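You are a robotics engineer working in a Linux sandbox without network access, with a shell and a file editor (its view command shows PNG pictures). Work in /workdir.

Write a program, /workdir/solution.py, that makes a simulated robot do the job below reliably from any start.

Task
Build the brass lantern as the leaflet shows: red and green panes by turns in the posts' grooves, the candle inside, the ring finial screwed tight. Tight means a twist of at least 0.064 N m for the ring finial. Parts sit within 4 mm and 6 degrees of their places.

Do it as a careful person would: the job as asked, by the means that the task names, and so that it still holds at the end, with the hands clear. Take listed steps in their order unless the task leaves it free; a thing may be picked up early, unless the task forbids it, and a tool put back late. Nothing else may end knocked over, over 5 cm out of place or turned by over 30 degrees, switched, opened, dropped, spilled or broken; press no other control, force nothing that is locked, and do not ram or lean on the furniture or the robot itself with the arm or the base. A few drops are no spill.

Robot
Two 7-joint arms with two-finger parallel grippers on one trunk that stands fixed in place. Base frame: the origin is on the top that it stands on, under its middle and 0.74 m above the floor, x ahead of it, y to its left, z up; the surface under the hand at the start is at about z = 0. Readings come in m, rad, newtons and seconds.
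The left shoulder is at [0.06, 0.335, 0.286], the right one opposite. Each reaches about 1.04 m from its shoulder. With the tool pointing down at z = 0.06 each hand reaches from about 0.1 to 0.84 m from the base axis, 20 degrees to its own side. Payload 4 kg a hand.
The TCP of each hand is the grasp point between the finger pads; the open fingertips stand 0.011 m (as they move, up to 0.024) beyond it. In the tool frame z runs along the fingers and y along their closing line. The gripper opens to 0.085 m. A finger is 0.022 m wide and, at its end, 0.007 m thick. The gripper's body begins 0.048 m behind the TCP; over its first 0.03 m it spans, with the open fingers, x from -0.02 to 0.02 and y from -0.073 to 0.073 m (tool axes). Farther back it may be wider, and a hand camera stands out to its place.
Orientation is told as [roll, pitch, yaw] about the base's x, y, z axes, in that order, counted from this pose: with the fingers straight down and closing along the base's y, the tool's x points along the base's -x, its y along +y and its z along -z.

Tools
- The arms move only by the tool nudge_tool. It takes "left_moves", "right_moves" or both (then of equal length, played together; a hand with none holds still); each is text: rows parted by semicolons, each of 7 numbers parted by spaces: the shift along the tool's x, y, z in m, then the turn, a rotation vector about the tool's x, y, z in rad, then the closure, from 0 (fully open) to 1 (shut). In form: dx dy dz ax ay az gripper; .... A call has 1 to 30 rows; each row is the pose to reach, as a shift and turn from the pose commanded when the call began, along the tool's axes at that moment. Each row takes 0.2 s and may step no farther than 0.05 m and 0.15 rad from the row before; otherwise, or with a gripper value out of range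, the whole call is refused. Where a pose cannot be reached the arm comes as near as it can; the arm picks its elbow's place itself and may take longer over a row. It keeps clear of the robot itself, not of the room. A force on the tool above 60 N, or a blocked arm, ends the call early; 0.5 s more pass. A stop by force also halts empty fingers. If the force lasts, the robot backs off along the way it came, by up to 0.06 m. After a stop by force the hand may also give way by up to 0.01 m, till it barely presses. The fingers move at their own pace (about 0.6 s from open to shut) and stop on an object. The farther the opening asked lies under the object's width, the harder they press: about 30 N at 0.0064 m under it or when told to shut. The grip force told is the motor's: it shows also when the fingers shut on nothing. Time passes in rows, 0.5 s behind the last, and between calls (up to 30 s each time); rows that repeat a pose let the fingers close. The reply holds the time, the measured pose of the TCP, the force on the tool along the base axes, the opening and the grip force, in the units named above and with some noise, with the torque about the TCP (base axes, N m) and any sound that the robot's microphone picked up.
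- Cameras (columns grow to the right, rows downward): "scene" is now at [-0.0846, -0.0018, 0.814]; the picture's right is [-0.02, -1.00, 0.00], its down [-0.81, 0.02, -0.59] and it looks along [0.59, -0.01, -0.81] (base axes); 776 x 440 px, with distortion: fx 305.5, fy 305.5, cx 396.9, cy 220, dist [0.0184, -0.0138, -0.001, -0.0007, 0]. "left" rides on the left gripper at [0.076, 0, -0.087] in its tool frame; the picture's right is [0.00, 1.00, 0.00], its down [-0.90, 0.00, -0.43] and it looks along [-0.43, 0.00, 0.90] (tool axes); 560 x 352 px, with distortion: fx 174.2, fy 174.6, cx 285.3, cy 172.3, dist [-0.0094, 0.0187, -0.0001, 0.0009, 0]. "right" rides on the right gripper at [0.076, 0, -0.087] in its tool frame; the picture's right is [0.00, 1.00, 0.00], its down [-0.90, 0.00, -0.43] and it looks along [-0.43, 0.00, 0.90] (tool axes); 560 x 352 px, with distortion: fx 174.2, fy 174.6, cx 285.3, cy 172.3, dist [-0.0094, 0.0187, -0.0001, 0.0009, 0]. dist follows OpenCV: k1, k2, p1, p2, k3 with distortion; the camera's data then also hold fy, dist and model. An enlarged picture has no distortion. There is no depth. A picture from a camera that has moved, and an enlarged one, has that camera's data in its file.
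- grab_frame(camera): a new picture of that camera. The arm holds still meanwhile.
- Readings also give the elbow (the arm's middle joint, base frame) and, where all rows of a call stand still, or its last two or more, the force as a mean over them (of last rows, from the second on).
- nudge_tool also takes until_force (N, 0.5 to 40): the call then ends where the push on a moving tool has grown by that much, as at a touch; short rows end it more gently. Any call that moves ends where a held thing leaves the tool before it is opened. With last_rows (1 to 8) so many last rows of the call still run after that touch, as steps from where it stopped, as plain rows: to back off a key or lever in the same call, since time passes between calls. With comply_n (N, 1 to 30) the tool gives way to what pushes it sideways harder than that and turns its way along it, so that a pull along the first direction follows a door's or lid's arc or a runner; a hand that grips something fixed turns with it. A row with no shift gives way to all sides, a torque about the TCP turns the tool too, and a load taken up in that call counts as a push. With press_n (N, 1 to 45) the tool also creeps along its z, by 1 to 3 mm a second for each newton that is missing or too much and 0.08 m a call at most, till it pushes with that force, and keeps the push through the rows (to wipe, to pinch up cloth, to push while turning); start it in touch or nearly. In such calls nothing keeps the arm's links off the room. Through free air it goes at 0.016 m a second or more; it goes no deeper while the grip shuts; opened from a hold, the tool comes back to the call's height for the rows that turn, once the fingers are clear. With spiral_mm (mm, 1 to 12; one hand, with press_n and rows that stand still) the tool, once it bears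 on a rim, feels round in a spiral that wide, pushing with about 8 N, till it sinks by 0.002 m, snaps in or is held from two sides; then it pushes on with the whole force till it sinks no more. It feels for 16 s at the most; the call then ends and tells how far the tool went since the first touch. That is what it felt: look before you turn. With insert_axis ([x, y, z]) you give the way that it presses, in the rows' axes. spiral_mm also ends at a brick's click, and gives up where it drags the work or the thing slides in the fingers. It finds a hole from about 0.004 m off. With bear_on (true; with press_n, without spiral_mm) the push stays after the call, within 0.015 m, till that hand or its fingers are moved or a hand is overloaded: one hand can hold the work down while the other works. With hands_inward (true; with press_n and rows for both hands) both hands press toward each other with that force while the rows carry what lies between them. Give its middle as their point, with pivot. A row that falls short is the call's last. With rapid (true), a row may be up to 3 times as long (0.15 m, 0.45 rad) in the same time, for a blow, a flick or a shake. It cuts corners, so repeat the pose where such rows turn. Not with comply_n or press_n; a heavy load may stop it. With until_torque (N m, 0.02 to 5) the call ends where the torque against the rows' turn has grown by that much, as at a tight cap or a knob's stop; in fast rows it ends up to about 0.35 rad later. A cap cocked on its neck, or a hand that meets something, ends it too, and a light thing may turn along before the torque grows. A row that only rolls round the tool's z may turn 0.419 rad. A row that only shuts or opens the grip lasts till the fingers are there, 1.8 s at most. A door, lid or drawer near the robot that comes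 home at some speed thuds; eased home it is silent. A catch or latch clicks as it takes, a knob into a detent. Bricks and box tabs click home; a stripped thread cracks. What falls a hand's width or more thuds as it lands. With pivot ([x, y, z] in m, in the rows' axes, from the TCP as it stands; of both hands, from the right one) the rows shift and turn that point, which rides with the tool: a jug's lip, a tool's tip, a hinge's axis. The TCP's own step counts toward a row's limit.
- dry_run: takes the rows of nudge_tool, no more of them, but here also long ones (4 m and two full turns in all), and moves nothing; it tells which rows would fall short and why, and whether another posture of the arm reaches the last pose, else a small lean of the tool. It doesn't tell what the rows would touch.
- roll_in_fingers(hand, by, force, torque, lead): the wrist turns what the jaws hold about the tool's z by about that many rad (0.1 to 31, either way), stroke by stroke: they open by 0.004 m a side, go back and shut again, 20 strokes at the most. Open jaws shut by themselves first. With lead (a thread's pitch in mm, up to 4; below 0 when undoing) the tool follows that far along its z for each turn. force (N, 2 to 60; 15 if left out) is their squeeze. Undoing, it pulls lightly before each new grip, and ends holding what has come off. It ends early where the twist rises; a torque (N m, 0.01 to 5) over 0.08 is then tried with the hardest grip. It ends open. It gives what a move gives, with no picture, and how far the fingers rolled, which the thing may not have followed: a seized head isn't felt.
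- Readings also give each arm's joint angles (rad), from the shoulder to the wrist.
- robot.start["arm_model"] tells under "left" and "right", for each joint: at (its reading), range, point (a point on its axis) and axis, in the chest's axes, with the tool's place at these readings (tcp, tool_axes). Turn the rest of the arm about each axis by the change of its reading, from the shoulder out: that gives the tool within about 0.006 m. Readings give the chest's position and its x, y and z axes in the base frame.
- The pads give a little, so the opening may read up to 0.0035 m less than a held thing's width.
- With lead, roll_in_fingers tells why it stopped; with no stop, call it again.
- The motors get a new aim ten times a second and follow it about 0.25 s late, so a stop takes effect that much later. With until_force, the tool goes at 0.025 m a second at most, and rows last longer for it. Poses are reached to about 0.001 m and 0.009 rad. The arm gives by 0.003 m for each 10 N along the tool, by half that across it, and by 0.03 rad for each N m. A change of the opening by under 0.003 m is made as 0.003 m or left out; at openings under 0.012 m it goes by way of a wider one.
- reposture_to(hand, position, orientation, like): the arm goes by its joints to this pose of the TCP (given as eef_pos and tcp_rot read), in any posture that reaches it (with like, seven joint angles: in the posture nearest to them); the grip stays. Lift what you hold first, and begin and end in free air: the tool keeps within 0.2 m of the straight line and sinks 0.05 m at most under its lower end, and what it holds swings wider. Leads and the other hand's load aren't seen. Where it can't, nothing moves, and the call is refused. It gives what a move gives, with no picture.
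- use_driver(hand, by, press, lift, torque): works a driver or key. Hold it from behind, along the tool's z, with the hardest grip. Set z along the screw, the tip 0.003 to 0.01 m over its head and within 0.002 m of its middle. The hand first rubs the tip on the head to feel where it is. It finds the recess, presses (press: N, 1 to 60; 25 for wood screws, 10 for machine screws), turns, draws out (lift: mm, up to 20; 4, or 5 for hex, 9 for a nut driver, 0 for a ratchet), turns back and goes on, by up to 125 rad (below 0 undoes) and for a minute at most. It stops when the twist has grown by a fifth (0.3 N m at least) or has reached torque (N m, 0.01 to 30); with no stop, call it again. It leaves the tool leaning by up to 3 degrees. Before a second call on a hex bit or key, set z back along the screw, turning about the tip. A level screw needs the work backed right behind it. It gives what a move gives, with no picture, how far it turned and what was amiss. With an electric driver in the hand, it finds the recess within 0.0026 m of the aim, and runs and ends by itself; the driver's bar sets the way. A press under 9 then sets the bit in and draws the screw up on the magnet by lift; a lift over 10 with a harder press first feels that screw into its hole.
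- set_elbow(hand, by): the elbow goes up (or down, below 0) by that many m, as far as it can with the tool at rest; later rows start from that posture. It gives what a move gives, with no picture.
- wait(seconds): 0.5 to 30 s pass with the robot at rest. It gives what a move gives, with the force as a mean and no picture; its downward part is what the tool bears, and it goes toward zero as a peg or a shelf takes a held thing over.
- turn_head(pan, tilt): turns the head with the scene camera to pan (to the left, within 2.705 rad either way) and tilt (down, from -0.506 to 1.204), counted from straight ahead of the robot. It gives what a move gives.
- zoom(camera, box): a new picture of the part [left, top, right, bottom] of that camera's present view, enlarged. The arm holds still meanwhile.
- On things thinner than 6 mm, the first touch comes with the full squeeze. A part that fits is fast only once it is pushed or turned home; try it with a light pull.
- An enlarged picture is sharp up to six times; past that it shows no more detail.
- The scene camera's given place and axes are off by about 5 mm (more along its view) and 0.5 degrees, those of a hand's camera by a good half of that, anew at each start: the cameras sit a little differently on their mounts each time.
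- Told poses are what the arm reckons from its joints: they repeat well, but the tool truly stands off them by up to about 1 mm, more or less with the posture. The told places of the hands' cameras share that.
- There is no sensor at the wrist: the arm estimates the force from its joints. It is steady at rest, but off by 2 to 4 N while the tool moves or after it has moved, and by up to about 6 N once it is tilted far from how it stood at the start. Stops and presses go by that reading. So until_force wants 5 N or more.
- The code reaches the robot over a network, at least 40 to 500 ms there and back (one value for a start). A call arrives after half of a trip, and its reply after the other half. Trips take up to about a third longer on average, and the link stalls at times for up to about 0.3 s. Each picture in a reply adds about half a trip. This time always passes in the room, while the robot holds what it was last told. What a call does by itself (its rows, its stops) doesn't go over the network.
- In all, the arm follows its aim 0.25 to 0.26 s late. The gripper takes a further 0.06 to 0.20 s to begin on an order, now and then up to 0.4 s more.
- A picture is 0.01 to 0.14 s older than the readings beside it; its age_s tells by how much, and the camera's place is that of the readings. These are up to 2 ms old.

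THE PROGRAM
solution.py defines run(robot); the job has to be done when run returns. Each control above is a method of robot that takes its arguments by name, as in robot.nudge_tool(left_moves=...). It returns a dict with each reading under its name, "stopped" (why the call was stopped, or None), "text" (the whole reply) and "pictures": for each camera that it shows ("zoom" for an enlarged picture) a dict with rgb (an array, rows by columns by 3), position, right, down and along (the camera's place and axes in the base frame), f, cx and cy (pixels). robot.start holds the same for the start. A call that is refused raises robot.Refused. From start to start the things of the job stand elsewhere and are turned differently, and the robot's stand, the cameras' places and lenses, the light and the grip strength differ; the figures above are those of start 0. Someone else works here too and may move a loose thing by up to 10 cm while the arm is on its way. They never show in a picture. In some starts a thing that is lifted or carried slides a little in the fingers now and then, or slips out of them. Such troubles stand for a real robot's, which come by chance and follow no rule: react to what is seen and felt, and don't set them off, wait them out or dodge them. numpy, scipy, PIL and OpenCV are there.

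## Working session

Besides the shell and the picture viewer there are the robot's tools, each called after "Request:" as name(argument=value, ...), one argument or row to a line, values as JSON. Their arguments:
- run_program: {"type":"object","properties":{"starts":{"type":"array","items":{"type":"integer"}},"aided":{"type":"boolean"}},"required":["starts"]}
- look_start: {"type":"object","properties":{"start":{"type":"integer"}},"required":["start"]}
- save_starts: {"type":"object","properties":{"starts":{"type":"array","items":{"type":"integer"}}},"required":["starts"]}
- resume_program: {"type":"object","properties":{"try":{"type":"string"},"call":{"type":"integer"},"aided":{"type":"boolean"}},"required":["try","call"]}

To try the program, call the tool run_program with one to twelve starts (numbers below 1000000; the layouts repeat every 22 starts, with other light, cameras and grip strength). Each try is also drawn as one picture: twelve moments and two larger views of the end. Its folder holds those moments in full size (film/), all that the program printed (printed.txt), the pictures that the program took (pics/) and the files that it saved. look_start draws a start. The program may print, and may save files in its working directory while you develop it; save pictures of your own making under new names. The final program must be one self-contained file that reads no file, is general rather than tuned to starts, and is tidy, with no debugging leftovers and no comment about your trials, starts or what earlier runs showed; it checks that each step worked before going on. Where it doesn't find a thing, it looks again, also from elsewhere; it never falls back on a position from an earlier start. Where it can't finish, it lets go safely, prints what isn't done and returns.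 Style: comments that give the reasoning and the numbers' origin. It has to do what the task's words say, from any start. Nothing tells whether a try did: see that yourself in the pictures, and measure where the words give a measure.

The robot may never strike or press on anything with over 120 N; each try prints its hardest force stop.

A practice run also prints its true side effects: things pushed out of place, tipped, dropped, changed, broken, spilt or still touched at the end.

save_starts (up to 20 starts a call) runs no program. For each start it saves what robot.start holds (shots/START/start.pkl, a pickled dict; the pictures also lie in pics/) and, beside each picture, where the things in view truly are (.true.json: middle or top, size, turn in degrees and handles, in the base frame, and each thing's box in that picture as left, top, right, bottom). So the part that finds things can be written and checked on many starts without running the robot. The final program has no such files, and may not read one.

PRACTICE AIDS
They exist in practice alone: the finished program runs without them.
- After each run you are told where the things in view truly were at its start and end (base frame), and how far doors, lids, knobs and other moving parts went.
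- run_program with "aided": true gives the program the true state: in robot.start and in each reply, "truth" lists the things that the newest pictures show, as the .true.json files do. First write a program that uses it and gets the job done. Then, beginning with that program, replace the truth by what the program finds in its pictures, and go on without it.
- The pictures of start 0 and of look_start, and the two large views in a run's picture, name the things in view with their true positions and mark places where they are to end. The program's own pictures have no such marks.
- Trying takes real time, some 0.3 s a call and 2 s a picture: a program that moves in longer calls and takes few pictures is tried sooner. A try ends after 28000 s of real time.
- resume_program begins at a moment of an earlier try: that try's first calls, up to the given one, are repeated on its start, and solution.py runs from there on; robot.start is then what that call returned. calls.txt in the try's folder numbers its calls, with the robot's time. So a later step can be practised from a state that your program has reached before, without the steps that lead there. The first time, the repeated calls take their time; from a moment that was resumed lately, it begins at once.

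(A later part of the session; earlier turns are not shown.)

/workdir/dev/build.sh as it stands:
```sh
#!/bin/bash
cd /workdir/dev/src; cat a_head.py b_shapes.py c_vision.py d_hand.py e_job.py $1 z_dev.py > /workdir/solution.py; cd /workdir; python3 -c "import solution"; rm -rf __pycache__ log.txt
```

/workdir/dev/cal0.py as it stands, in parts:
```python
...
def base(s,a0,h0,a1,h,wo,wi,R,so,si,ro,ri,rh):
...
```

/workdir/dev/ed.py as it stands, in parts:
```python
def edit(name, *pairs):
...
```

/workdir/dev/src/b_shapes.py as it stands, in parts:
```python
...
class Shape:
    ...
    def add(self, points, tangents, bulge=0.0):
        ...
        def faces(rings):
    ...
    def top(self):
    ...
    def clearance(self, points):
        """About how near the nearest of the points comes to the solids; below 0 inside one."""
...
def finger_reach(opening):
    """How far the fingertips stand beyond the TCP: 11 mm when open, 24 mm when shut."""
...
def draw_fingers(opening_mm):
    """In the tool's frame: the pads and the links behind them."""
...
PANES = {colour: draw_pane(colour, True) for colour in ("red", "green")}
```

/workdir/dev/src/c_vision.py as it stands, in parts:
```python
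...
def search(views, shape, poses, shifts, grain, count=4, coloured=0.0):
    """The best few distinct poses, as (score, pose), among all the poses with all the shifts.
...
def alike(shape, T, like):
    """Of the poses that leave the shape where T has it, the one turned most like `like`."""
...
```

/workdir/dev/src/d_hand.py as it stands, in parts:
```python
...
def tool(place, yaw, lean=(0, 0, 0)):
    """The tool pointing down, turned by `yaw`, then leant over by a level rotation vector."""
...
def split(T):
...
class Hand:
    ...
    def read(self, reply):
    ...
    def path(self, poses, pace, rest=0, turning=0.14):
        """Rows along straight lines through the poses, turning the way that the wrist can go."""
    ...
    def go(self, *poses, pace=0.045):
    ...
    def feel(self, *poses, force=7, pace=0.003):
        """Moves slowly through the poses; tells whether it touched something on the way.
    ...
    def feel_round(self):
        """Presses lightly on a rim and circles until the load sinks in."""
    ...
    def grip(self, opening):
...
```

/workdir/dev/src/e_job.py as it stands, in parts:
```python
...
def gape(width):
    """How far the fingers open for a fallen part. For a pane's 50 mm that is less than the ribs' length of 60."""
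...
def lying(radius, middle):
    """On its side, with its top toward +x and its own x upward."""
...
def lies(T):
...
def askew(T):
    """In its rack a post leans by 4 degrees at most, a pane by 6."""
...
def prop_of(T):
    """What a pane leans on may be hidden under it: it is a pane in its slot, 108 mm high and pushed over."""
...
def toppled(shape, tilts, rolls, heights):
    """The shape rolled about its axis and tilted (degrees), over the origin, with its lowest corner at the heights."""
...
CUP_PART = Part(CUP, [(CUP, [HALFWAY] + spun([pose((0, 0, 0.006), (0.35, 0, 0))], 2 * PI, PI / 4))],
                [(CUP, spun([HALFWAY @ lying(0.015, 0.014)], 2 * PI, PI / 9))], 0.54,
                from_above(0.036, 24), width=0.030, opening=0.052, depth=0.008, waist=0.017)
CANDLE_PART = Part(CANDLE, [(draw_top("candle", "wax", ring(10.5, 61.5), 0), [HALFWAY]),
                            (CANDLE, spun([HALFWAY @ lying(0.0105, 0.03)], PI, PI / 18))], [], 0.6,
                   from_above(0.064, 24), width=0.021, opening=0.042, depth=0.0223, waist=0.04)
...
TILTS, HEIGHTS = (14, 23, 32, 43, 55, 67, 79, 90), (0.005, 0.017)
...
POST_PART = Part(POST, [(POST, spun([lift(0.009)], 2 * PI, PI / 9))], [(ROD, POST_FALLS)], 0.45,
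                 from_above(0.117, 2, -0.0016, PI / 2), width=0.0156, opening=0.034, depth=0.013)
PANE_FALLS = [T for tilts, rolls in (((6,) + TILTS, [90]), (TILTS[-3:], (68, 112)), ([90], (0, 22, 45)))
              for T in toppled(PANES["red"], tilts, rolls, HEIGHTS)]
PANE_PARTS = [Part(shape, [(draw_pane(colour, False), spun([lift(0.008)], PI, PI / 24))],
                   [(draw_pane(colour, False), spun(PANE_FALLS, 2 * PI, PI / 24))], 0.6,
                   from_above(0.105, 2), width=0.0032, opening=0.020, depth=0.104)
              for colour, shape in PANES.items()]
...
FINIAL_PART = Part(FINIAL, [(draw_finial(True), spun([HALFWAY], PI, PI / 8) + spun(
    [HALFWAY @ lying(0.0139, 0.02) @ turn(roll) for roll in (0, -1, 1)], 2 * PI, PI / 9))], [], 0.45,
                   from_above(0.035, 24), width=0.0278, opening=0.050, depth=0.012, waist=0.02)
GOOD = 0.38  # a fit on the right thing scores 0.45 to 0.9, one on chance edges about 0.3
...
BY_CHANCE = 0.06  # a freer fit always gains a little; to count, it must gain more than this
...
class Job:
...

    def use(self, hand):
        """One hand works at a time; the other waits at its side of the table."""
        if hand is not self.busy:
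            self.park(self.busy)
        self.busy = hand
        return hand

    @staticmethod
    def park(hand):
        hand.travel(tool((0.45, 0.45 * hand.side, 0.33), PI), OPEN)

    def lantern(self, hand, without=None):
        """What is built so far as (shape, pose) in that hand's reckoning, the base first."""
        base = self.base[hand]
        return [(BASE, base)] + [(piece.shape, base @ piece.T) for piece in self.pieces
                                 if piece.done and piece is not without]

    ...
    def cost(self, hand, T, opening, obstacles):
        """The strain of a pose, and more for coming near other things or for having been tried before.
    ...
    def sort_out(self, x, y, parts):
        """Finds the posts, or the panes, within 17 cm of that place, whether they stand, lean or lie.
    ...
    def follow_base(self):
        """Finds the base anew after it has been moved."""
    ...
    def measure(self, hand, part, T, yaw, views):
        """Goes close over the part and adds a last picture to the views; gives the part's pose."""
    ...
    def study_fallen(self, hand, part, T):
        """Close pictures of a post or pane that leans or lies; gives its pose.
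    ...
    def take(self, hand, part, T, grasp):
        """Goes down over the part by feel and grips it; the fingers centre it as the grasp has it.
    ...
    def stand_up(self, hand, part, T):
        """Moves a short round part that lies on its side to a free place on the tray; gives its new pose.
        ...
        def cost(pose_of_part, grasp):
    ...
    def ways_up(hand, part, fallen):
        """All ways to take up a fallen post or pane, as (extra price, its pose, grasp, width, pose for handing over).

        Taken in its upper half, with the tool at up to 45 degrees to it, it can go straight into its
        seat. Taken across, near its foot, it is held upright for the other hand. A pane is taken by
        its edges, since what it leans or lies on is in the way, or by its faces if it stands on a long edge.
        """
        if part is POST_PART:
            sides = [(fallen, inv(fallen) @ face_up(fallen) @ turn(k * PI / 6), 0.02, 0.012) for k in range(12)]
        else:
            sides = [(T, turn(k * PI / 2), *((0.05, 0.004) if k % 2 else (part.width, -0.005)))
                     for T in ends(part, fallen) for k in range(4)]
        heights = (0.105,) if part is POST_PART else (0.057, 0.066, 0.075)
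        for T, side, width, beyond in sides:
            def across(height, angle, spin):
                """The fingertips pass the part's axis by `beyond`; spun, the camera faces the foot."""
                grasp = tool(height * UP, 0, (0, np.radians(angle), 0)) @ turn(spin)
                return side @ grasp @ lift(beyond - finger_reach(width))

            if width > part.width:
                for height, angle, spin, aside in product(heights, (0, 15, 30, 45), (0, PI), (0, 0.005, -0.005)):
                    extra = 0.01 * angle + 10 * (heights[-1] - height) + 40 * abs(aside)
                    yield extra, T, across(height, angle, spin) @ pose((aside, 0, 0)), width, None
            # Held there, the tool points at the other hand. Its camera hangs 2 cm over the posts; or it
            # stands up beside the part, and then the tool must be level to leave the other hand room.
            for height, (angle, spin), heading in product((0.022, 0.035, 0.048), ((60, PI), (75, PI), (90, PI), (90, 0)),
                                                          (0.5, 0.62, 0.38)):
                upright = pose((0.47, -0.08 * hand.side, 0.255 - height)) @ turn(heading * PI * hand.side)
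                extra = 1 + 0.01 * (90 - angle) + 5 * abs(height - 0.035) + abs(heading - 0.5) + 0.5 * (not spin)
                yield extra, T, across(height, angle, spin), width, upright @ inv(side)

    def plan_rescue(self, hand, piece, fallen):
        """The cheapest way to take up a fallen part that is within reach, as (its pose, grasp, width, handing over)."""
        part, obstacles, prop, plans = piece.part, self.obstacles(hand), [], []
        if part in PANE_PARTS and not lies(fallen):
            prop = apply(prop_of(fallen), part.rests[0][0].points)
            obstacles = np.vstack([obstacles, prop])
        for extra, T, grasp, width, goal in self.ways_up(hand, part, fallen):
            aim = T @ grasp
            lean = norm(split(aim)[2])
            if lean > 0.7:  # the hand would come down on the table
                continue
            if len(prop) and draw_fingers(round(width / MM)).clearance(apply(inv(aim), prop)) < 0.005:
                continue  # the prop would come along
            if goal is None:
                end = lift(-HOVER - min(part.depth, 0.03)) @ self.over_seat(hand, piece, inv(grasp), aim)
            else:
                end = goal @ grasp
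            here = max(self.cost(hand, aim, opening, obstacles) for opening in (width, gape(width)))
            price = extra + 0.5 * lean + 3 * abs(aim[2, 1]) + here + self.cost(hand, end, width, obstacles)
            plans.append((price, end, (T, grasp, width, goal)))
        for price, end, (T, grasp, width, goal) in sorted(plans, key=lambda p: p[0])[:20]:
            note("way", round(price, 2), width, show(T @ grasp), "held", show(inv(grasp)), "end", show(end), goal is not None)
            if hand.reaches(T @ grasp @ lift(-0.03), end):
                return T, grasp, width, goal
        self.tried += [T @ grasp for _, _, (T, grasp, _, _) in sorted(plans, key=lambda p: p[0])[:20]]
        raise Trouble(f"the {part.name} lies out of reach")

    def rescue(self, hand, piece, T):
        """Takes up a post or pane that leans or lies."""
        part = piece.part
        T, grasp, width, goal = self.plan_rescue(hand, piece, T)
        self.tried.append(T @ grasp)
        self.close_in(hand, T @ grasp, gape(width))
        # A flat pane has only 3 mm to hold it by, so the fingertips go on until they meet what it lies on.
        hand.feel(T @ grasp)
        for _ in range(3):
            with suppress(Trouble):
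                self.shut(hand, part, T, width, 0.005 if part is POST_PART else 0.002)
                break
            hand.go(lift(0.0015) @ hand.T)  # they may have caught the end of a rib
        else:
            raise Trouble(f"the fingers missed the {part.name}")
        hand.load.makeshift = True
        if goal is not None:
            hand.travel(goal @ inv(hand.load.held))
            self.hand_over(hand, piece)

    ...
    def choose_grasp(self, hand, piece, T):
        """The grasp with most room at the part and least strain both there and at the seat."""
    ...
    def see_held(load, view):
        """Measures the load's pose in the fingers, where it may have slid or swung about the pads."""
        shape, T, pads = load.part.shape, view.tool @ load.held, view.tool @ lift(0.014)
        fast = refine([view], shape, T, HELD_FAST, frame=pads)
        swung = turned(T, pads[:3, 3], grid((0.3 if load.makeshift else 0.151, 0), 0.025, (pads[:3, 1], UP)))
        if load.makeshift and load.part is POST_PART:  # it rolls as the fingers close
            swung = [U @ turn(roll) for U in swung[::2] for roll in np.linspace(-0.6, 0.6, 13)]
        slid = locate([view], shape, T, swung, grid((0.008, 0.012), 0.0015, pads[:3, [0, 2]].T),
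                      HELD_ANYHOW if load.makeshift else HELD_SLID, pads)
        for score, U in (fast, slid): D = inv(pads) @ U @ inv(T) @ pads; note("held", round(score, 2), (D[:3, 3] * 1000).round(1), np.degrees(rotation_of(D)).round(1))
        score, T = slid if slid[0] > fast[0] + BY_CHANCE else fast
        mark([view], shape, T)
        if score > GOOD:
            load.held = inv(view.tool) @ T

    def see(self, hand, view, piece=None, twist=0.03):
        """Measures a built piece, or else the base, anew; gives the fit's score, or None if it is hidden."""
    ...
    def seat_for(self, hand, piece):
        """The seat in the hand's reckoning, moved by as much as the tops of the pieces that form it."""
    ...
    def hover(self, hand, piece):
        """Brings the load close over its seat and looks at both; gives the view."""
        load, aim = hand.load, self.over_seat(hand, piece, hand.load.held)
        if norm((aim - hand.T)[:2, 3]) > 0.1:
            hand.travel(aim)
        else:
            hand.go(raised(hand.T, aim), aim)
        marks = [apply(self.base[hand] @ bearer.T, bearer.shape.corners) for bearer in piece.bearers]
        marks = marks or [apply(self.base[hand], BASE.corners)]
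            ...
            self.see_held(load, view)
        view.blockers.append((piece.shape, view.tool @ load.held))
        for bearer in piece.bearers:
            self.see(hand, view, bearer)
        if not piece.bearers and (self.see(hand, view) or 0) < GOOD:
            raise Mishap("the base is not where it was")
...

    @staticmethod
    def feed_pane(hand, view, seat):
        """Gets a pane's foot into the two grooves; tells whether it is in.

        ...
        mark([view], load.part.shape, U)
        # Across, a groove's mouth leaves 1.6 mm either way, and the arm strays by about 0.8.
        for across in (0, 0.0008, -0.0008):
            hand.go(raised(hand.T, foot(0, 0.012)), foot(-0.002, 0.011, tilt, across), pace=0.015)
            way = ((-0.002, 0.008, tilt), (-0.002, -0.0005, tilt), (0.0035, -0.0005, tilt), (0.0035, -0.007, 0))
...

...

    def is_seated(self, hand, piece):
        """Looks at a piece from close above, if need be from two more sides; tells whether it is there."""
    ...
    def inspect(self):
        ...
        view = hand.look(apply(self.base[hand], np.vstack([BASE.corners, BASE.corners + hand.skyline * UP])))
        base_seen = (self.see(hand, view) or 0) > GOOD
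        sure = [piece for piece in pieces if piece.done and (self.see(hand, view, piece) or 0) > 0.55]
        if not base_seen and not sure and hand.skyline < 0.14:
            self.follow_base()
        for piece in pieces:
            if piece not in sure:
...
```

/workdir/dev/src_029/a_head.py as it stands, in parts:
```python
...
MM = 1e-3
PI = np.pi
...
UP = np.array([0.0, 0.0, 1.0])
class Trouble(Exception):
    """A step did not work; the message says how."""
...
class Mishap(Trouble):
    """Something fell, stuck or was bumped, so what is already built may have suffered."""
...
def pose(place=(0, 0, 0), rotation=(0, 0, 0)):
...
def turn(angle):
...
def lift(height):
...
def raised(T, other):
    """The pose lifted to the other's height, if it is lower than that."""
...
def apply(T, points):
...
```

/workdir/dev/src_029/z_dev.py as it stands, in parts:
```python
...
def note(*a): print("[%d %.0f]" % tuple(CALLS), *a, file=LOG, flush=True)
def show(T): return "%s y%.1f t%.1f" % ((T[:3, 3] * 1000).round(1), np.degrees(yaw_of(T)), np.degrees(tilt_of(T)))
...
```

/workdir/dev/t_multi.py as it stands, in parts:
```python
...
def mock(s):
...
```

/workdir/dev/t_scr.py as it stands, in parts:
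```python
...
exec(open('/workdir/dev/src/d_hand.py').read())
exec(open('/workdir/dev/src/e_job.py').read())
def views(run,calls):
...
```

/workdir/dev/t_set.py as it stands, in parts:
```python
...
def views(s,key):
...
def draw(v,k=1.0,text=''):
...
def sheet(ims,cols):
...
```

View /workdir/view/a.png

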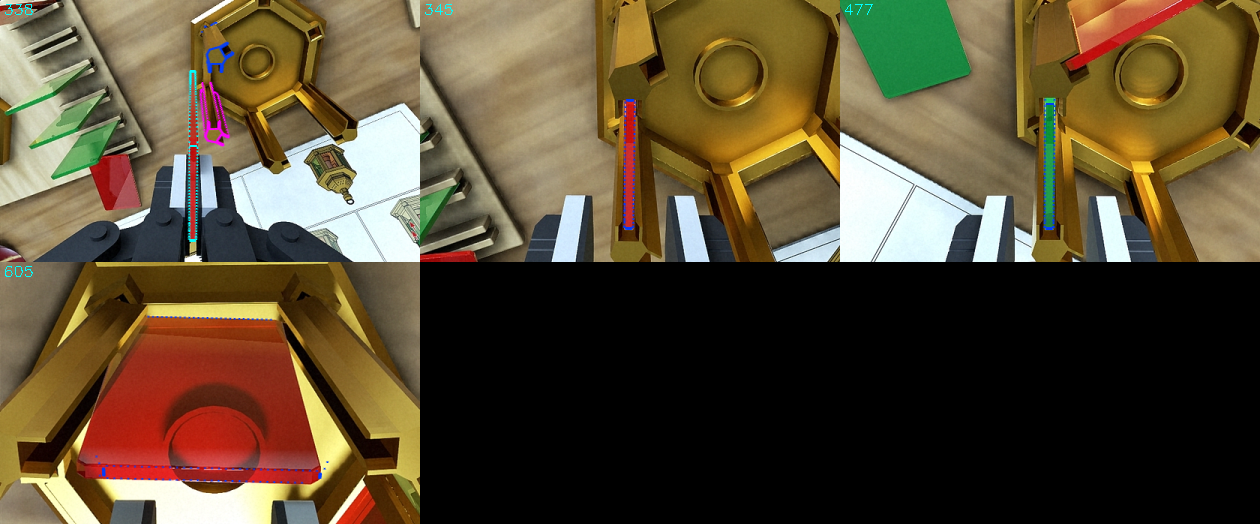

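```bash
cd /workdir; python3 - <<'E'
import re,glob,numpy as np
for f in sorted(glob.glob('runs/029_*/log.txt')+glob.glob('runs/031_*/log.txt')):
    aim=None; out=[]
    for l in open(f):
        m=re.search(r'\] way (\S+) (\S+) \[([^\]]*)\]',l)
        if m: aim=np.array(m[3].split(),float); w=m[2]; pr=m[1]
        m=re.search(r'\] gripped (\S+) \[([^\]]*)\]',l)
        if m and aim is not None:
            out.append('%s/%s:%.1f(w%.0f)'%(pr,w[2:],np.linalg.norm(np.array(m[2].split(),float)-aim),float(m[1])*1000)); aim=None
    print(f[5:17],' '.join(out))
E
```

```text
029_start11/ 1.59/02:2.0(w24) 1.91/05:1.4(w50) 1.49/05:11.8(w0) 1.84/05:3.8(w50)
029_start16/ 4.21/02:12.4(w20) 1.54/02:1.1(w24) 20.01/02:11.0(w17) 1.66/05:1.4(w0) 2.26/05:1.0(w50)
029_start2/l 3.53/05:0.6(w50)
029_start8/l 1.51/02:6.9(w18) 4.49/05:104.3(w3) 3.32/05:0.3(w50) 4.91/05:0.3(w50)
031_start16/ 1.56/02:0.6(w23) 5.51/02:20.9(w4) 3.56/02:12.8(w33) 1.66/02:0.7(w23) 2.77/05:0.2(w50) 2.97/05:0.6(w50) 7.64/05:0.5(w50) 6.61/05:0.4(w50) 7.34/05:0.6(w50) 2.86/05:0.9(w50) 2.83/05:0.6(w50) 3.12/05:1.3(w50)
031_start2/l 1.48/02:7.4(w20) 1.16/05:0.3(w50) 2.52/05:4.1(w50)
031_start4/l 1.48/02:0.7(w16) 8.61/02:11.2(w24) 1.2/05:0.5(w50)
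031_start8/l 1.74/02:3.2(w24) 1.69/05:1.2(w50) 1.11/05:0.2(w50) 1.78/02:2.9(w18) 1.57/02:6.0(w19) 2.19/02:6.3(w18) 6.52/02:18.3(w21) 1.96/02:6.2(w18)
```

```bash
cd /workdir; cp -r dev/src dev/src_031; python3 - <<'E'
import sys; sys.path.insert(0,'/workdir/dev'); from ed import edit
edit('e_job',
# poses of fallen panes
'''PANE_FALLS = [T for tilts, rolls in (((6,) + TILTS, [90]), (TILTS[-3:], (68, 112)), ([90], (0, 22, 45)))
              for T in toppled(PANES["red"], tilts, rolls, HEIGHTS)]
''','''# Rolled by 90 degrees a pane rests on its lower edge, otherwise on a corner or, lying, on a long edge.
PANE_FALLS = [T for tilts, rolls, heights in (((6,) + TILTS, [90], HEIGHTS), (TILTS[-3:], (68, 112), HEIGHTS),
                                              ([90], (0, 22, 45), HEIGHTS), (TILTS[1:5], (0, 30, 60, 120, 150), [0.01]))
              for T in toppled(PANES["red"], tilts, rolls, heights)]
''',
# rescue
'''        hand.feel(T @ grasp)
        for _ in range(3):
''','''        hand.feel(T @ grasp)
        if (inv(hand.T) @ T @ grasp)[2, 3] > 0.013:  # short of a post's axis, a finger would jam in its groove
            raise Trouble(f"the fingers met something on their way to the {part.name}")
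        for _ in range(3):
''',
'''                    extra = 0.01 * angle + 10 * (heights[-1] - height) + 40 * abs(aside)
''','''                    extra = 0.01 * angle + 10 * (heights[-1] - height) + 40 * abs(aside) + 2 * (part in PANE_PARTS)
''',
'''        seat. Taken across, near its foot, it is held upright for the other hand. A pane is taken by
        its edges, since what it leans or lies on is in the way, or by its faces if it stands on a long edge.
''','''        seat. Taken across, it is held upright for the other hand, which for a pane is the surer way.
        A pane is taken by its edges, since what it leans or lies on is in the way, or by its faces
        if it stands on a long edge.
''',
'''            for height, (angle, spin), heading in product((0.022, 0.035, 0.048), ((60, PI), (75, PI), (90, PI), (90, 0)),
                                                          (0.5, 0.62, 0.38)):
                upright''','''            low = product((0.022, 0.035, 0.048), ((60, PI), (75, PI), (90, PI), (90, 0)))
            high = product((0.06, 0.072)[:1 + (part is POST_PART)], ((75, PI), (90, PI)))
            for (height, (angle, spin)), heading in product([*low, *high], (0.5, 0.62, 0.38)):
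                upright''',
'''            if lean > 0.7:  # the hand would come down on the table
''','''            if lean > (0.7 if aim[2, 3] < 0.05 else 1):  # the hand would come down on the table
''',
# held pane seen edge on
'''        score, T = slid if slid[0] > fast[0] + BY_CHANCE else fast
''','''        # With the camera in its plane, a pane's edges fall together, and any one true edge fits them all.
        edge_on = load.part in PANE_PARTS and abs((inv(slid[1]) @ view.T)[1, 3]) < 0.008
        score, T = slid if slid[0] > fast[0] + BY_CHANCE and not edge_on else fast
''',
'''        for bearer in piece.bearers:
            self.see(hand, view, bearer)
''','''        if not load.makeshift:  # else the hand leans, and from so low the camera misjudges distances by 3 mm
            for bearer in piece.bearers:
                self.see(hand, view, bearer)
''',
'''    def feed_pane(hand, view, seat):
''','''    def feed_pane(hand, view, seat, attempt):
''',
'''        # Across, a groove's mouth leaves 1.6 mm either way, and the arm strays by about 0.8.
        for across in (0, 0.0008, -0.0008):
''','''        # Across, a groove's mouth leaves 1.6 mm either way. The arm strays by about 0.8, and more when it leans.
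        for across in np.array([0, 0.0008, -0.0008]) * (1 + (attempt + load.makeshift) % 3):
''',
# inspect
'''        base_seen = (self.see(hand, view) or 0) > GOOD
        sure = [piece for piece in pieces if piece.done and (self.see(hand, view, piece) or 0) > 0.55]
        if not base_seen and not sure and hand.skyline < 0.14:
            self.follow_base()
''','''        if (self.see(hand, view) or 0) < GOOD and hand.skyline < 0.14:
            with suppress(Trouble):  # the walls may merely hide it
                self.follow_base()
        sure = [piece for piece in pieces if piece.done and (self.see(hand, view, piece) or 0) > 0.55]
''')
s=open('dev/src/e_job.py').read()
a=s.index('    @staticmethod\n    def push_home'); b=s.index('    def is_seated')
s=s[:a]+'''    def slide_home(self, hand, piece, seat):
        """Slides a pane down its grooves; tells whether it got home, and if not, keeps hold of it.

        It may bind in the last 8 mm, and fingers on its edges stop on the posts; then they let go and
        push on its top. If it stays high, it is wedged beside the grooves and is taken by its faces.
        """
        part, load = piece.part, hand.load
        goal = seat @ inv(load.held)
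        hand.feel(lift(-0.008) @ goal)
        short = hand.T[2, 3] - goal[2, 3]
        note("put", part.name, ((hand.T - goal)[:3, 3] * 1000).round(1))
        if not load.makeshift and not 0.003 < short < 0.008:
            return short <= 0.003
        hand.go(lift(0.004) @ hand.T)
        hand.grip(gape(hand.width))
        self.lost_at[part] = seat[:3, 3]
        home = tool(apply(seat, part.shape.top) + finger_reach(0) * UP, split(hand.T)[1])
        hand.go(raised(hand.T, lift(0.075) @ home), lift(0.075) @ home)
        hand.grip(0)
        hand.feel(lift(-0.002) @ home)
        short = hand.T[2, 3] - home[2, 3]
        note("pushed home", round(short * 1000, 1))
        if short <= 0.003:
            return True
        T = lift(short) @ seat
        T = self.measure(hand, part, T, split(T @ self.choose_grasp(hand, piece, T))[1], [])
        self.take(hand, part, T, self.choose_grasp(hand, piece, T))
        hand.load.source = self.home.get(part, load.source)
        return False

    @staticmethod
    def sink(hand, seat, attempt):
        """Lowers any other part into its seat by feel, and after a miss also feels round; tells whether it is in."""
        part, goal = hand.load.part, seat @ inv(hand.load.held)
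        # Halfway in, a part falls the rest of the way; the finial goes only as far as its thread.
        home = part.depth - 0.003 if part is FINIAL_PART else min(part.depth / 2, 0.008)
        hand.go(lift(hand.T[2, 3] - goal[2, 3]) @ goal, lift(part.depth + 0.008) @ goal)
        hand.feel(lift(part.depth + 0.004) @ goal, lift(-0.008) @ goal)
        short = hand.T[2, 3] - goal[2, 3]
        # Well above the rim it has met something else, which feeling round would only shove about.
        if home < short < part.depth + (0.005 if attempt else -0.001):
            note("put first", part.name, ((hand.T - goal)[:3, 3] * 1000).round(1))
            hand.feel_round()
            hand.feel(lift(goal[2, 3] - 0.008 - hand.T[2, 3]) @ hand.T)
        note("put", part.name, ((hand.T - goal)[:3, 3] * 1000).round(1))
        return hand.T[2, 3] - goal[2, 3] < home

    def insert(self, hand, piece):
        """Puts the load into its seat; after a miss it looks again."""
        for attempt in range(5):
            view = self.hover(hand, piece)
            seat = alike(piece.shape, self.seat_for(hand, piece), view.tool @ hand.load.held)
            piece.T = inv(self.base[hand]) @ seat
            if piece.part not in PANE_PARTS:
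                if self.sink(hand, seat, attempt):
                    return
            elif self.feed_pane(hand, view, seat, attempt) and self.slide_home(hand, piece, seat):
                return
            note("not in", ((hand.T @ hand.load.held - seat)[:3, 3] * 1000).round(1))
        raise Mishap(f"the {piece.part.name} does not go into its seat")

'''+s[b:]
open('dev/src/e_job.py','w').write(s)
E
grep -h "\] put first\|\] put " runs/02[1-6]_start*/log.txt | grep -v pane | grep -v " -\?[012]\.[0-9]* *\]$" | awk '{print $4,$5,$NF}' | sort | uniq -c | head -60; dev/build.sh
```

```text
      1 cup [ ]
      1 cup [14.7 15.5]
      1 cup [24.3 3.4]
      1 finial [ 6.2]
      1 finial [-0.2 6.5]
      1 finial [0. 6.6]
      1 finial [0.1 ]
      1 finial [0.4 6.7]
      1 finial [0.4 7.1]
      1 finial [0.6 6.2]
      1 first candle 19.1]
      1 first candle 19.4]
      1 first cup 22.8]
      1 first cup 23.7]
      1 post [ 14.3]
```

```bash
cd /workdir; cat > dev/t_31.py <<'E'
import sys; sys.argv=['','pane']; exec(open('/workdir/dev/t_multi.py').read().split("ims=[]; VERBOSE")[0])
VERBOSE=True
def load(run,calls):
    S={p['call']:p for p in pickle.load(open(f'/workdir/runs/{run}/shots.pkl','rb'))}
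    return views(dict(S=S,k=calls),'k')
def job(base,done):
    j=mock(dict(hand='left',base=base,others={},holders=[],word='pane'))
    for k,p in enumerate(j.pieces): p.done=k in done
    return j
ims=[]
for run,wide,close,xy,base,done in (('031_start4',(210,212,214),(225,227,229),(0.477,0.24),pose((0.502,0.061,0))@turn(np.radians(49)),(2,3,4,5,8)),
                         ('031_start4',(275,277,279),None,(0.56,0.24),pose((0.502,0.061,0))@turn(np.radians(49)),(2,3,4,5,8,9)),
                         ('031_start8',(214,216,218),(220,222,224),(0.47,0.245),pose((0.572,0.063,0))@turn(np.radians(57)),(2,3,4,5))):
    S=[p['call'] for p in pickle.load(open(f'/workdir/runs/{run}/shots.pkl','rb'))]
    j=job(base,done); vs=load(run,wide); j.look_round=lambda *a:vs; t=time.time(); print(run,wide)
    j.sort_out(*xy,PANE_PARTS); print('  t',round(time.time()-t)); ims+=[draw(v,0.75) for v in vs]
    for part in PANE_PARTS:
      f=list(j.loose[part])
      for k,(m,U) in enumerate(f):
        if askew(U) and not lies(U):
            j.loose[part]=[x for i,x in enumerate(f) if i!=k]; t=time.time()
            try:
                if close: vc=load(run,close); j.look_round=lambda *a:vc; U=j.study_fallen(j.busy,part,U); ims+=[draw(v,0.75) for v in vc]
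                j.plan_rescue(j.busy,next(p for p in j.pieces[10:] if p.part is part),U); print('  plan t',round(time.time()-t))
            except Trouble as e: print('  TROUBLE',e)
            j.loose[part]=f
sheet(ims,3)
E
python3 dev/t_31.py
```

```text
031_start4 (210, 212, 214)
    sorted red pane 0.97 mid [472.1 321.1  16.4] [-0.34 -0.93  0.15]
    sorted red pane 0.88 mid [621.  241.   59.3] [-0.07 -0.    1.  ]
    sorted green pane 0.73 mid [548.5 240.4  58.2] [-0.01  0.03  1.  ]
    sorted green pane 0.7 mid [500.4 220.1  67.7] [ 0.39 -0.36  0.85]
    sorted green pane 0.56 mid [517.7 241.   57.5] [ 0.1  -0.01  1.  ]
  t 157
    fallen green pane 0.89 mid [500.2 220.5  68.9] [ 0.4  -0.36  0.84] [0.15 0.93 0.33]
    way 6.27 0.05 [485.2 223.1  68.4] y158.7 t142.2 held [30.3  0.  33. ] y90.0 t120.0 end [474.9 -67.5 262.8] y68.4 t120.0 True
  plan t 1
031_start4 (275, 277, 279)
    sorted red pane 0.96 mid [470.9 321.3  15.5] [ 0.34  0.93 -0.15]
    sorted red pane 0.9 mid [636.4 276.9  66.2] [0.39 0.44 0.81]
    sorted green pane 0.89 mid [460.2 166.   19.1] [0.27 0.95 0.13]
    sorted green pane 0.82 mid [551.1 240.7  58. ] [0.11 0.01 0.99]
  t 184
    way 3.82 0.0032 [632.5 248.6  66.8] y-110.6 t143.3 held [19.1  0.  40. ] y180.0 t120.0 end [479.2 -56.7 269.5] y68.4 t120.0 True
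  plan t 0
031_start8 (214, 216, 218)
    sorted red pane 0.88 mid [470.  249.   56.4] [ 0.27 -0.    0.96]
    sorted green pane 0.79 mid [547.3 244.7  57. ] [ 0.02 -0.01  1.  ]
    sorted red pane 0.75 mid [621.6 243.6  59. ] [-0.08 -0.    1.  ]
    sorted green pane 0.71 mid [513.2 244.6  57.4] [0. 0. 1.]
    sorted red pane 0.66 mid [583.6 243.6  56.7] [ 0.   -0.02  1.  ]
    sorted green pane 0.44 mid [355.3 177.6  53.7] [0.09 0.06 0.99]
  t 126
    fallen red pane 0.78 mid [470.2 249.   57.5] [ 0.27 -0.    0.96] [0. 1. 0.]
  TROUBLE the red pane lies out of reach
```

View /workdir/view/a.png

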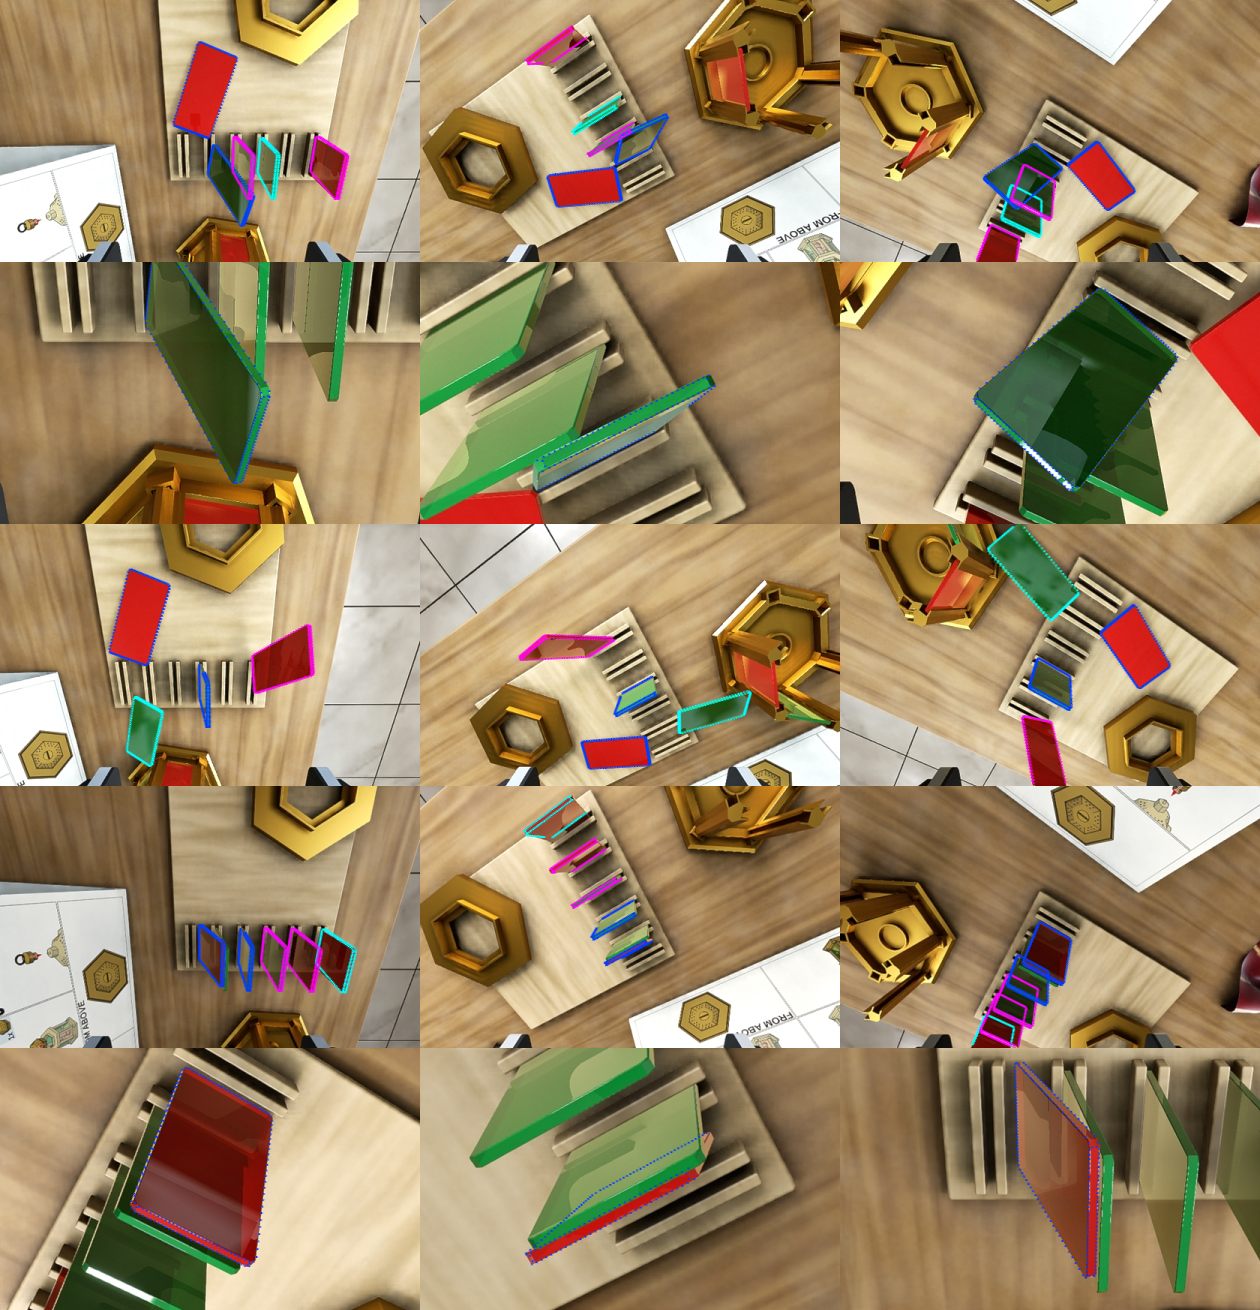

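```bash
cd /workdir; cat > dev/t_31b.py <<'E'
exec(open('/workdir/dev/t_31.py').read().split("ims=[]\nfor run")[0])
j=job(pose((0.572,0.063,0))@turn(np.radians(57)),(2,3,4,5)); part=PANE_PARTS[0]
T=pose((0.4702,0.249,0.0575),(0,np.arcsin(0.27),0))@turn(PI/2)@lift(-0.05)
prop=apply(prop_of(T),part.rests[0][0].points); print(show(prop_of(T)),prop_of(T)[:3,2])
seen=set()
for extra,U,grasp,width,goal in j.ways_up(j.left,part,T):
    aim=U@grasp; lean=norm(split(aim)[2]); c=draw_fingers(round(width/MM)).clearance(apply(inv(aim),prop))
    key=(round(lean,2),round(aim[2,3],3),round(c*1000,1),goal is None,width)
    if lean<1.1 and c>0.001 and key not in seen: seen.add(key); print(key,round(j.cost(j.left,aim,0.058,prop),2))
import cProfile,pstats
vs=load('031_start4',(275,277,279)); j.look_round=lambda *a:vs; VERBOSE=False
cProfile.run('j.sort_out(0.56,0.24,PANE_PARTS)','/tmp/p.out'); pstats.Stats('/tmp/p.out').sort_stats('cumtime').print_stats(14)
E
python3 dev/t_31b.py | cut -c1-150; uptime; ps aux --sort=-%cpu | head -4 | cut -c1-150
```

```text
[477.  249.    8.5] y90.0 t5.7 [0.1   0.    0.995]
(np.float64(0.01), np.float64(0.08), np.float64(2.6), True, 0.05) 0.92
(np.float64(0.25), np.float64(0.078), np.float64(1.9), True, 0.05) 1.0
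(np.float64(0.51), np.float64(0.075), np.float64(1.9), True, 0.05) 3.11
(np.float64(0.77), np.float64(0.042), np.float64(4.3), False, 0.05) 6.69
(np.float64(1.04), np.float64(0.038), np.float64(5.7), False, 0.05) 8.28
(np.float64(0.77), np.float64(0.054), np.float64(2.3), False, 0.05) 6.65
(np.float64(1.04), np.float64(0.051), np.float64(4.0), False, 0.05) 8.24
(np.float64(1.04), np.float64(0.063), np.float64(2.4), False, 0.05) 7.96
(np.float64(1.04), np.float64(0.075), np.float64(1.1), False, 0.05) 7.96
Tue Dec 29 04:39:10 2026    /tmp/p.out

         54277659 function calls (54262059 primitive calls) in 238.470 seconds

   Ordered by: cumulative time
   List reduced from 222 to 14 due to restriction <14>

   ncalls  tottime  percall  cumtime  percall filename:lineno(function)
        1    0.000    0.000  238.470  238.470 {built-in method builtins.exec}
        1    0.001    0.001  238.470  238.470 <string>:1(<module>)
        1    0.001    0.001  238.469  238.469 <string>:1186(sort_out)
        6    0.067    0.011  232.384   38.731 <string>:1204(finds)
       12   13.006    1.084  232.276   19.356 <string>:562(search)
    91596   22.658    0.000  149.014    0.002 <string>:528(match)
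   216888   18.707    0.000   74.339    0.000 <string>:433(sample)
  3058798   41.260    0.000   41.260    0.000 {method 'reduce' of 'numpy.ufunc' objects}
    92100    4.924    0.000   39.420    0.000 <string>:509(edges)
   308988   11.889    0.000   36.919    0.000 <string>:430(shows)
    33711    0.237    0.000   33.084    0.001 <string>:427(project)
   275796    3.618    0.000   30.607    0.000 <string>:190(hides)
   308988    0.255    0.000   25.030    0.000 {method 'all' of 'numpy.ndarray' objects}


 04:39:10 up 22:27,  0 users,  load average: 1.06, 0.94, 0.64
USER       PID %CPU %MEM    VSZ   RSS TTY      STAT START   TIME COMMAND
root      8643  0.5  0.0      0     0 ?        I    01:34   0:56 [kdamond.0]
root         1  0.3  0.3  67440 14116 ?        S<Ll Dec28   4:06 /process_api --firecracker-init --addr 0.0.0.0:2024 --max-ws-buffer-size 32768 --bloc
```

```bash
cd /workdir; python3 - <<'E'
import sys; sys.path.insert(0,'/workdir/dev'); from ed import edit
edit('e_job',
'''        heights = (0.105,) if part is POST_PART else (0.057, 0.066, 0.075)
''','''        heights = (0.105,) if part is POST_PART else (0.048, 0.057, 0.066, 0.075)
        asides = (0, 0.005, -0.005) if part is POST_PART else (0, 0.004, -0.004, 0.008, -0.008)  # on pads 22 mm wide
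''',
'''product(heights, (0, 15, 30, 45), (0, PI), (0, 0.005, -0.005)):''','''product(heights, (0, 15, 30, 45), (0, PI), asides):''',
'''clearance(apply(inv(aim), prop)) < 0.005:''','''clearance(apply(inv(aim), prop)) < 0.004:''')
edit('c_vision','''        return ((pixels > 3) & (pixels < self.size - 4)).all(-1)
''','''        inside = (pixels > 3) & (pixels < self.size - 4)
        return inside[..., 0] & inside[..., 1]
''')
E
cat > dev/t_31b.py <<'E'
exec(open('/workdir/dev/t_31.py').read().split("ims=[]\nfor run")[0])
j=job(pose((0.572,0.063,0))@turn(np.radians(57)),(2,3,4,5)); part=PANE_PARTS[0]
for x,z,s in ((0.4702,0.0575,0.27),(0.4618,0.0657,0.39),(0.474,0.058,0.2)):
  T=pose((x,0.249,z),(0,np.arcsin(s),0))@turn(PI/2)@lift(-0.05); t=time.time()
  j.loose[part]=[(0.7,pose((x,0.245,0.008))@turn(PI/2)) for x in (0.515,0.55,0.585,0.62)]
  try: j.plan_rescue(j.left,j.pieces[8],T)
  except Trouble as e: print(e)
  print(time.time()-t)
# standing small parts up
j=job(pose((0.572,0.063,0))@turn(np.radians(57)),()); j.holders=[pose((x,y,0.009)) for x in (0.45,0.506) for y in (-0.21,-0.157,-0.104)]
j.loose[POST_PART]=[(0.7,T) for T in j.holders]; j.close_in=lambda *a:None; j.take=lambda *a:None; j.set_down=lambda h,T,*a:T
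for part,place,yaw in ((FINIAL_PART,(0.6,-0.12,0.008),1),(CUP_PART,(0.62,-0.4,0),2),(CANDLE_PART,(0.6,-0.25,0.008),-1),(FINIAL_PART,(0.53,-0.18,0.008),3)):
  t=time.time(); j.stand_up(j.right,part,pose(place)@turn(yaw)@lying(part.width/2,part.waist)); print(part.name,round(time.time()-t,1))
E
python3 dev/t_31b.py | cut -c1-150
```

```text
    way 3.56 0.05 [464.3 249.   79.8] y-0.0 t179.3 held [-6.8 -0.  70.6] y-90.0 t165.0 end [576.3 144.3 169.9] y-93.0 t165.0 False
0.24566388130187988
    way 3.45 0.05 [451.2 249.   78.3] y-0.0 t173.0 held [-16.   -0.   57.1] y-90.0 t150.0 end [576.4 147.3 157.4] y-93.0 t150.0 False
0.3698399066925049
the red pane lies out of reach
0.17477035522460938
    plan 0.25 True [ 608. -307.    8.] y-112.5 t0.0
finial 1.6
    plan 0.18 True [ 525.5 -277.     8. ] y-90.0 t0.0
cup 1.6
    plan 0.22 True [ 553. -217.    8.] y-90.0 t0.0
candle 1.8
    plan 5.5 False [ 580.5 -327.    21.9] y-153.4 t90.0
finial 1.6
```

```bash
cd /workdir; dev/build.sh; grep -c . solution.py
```

```text
1808
```

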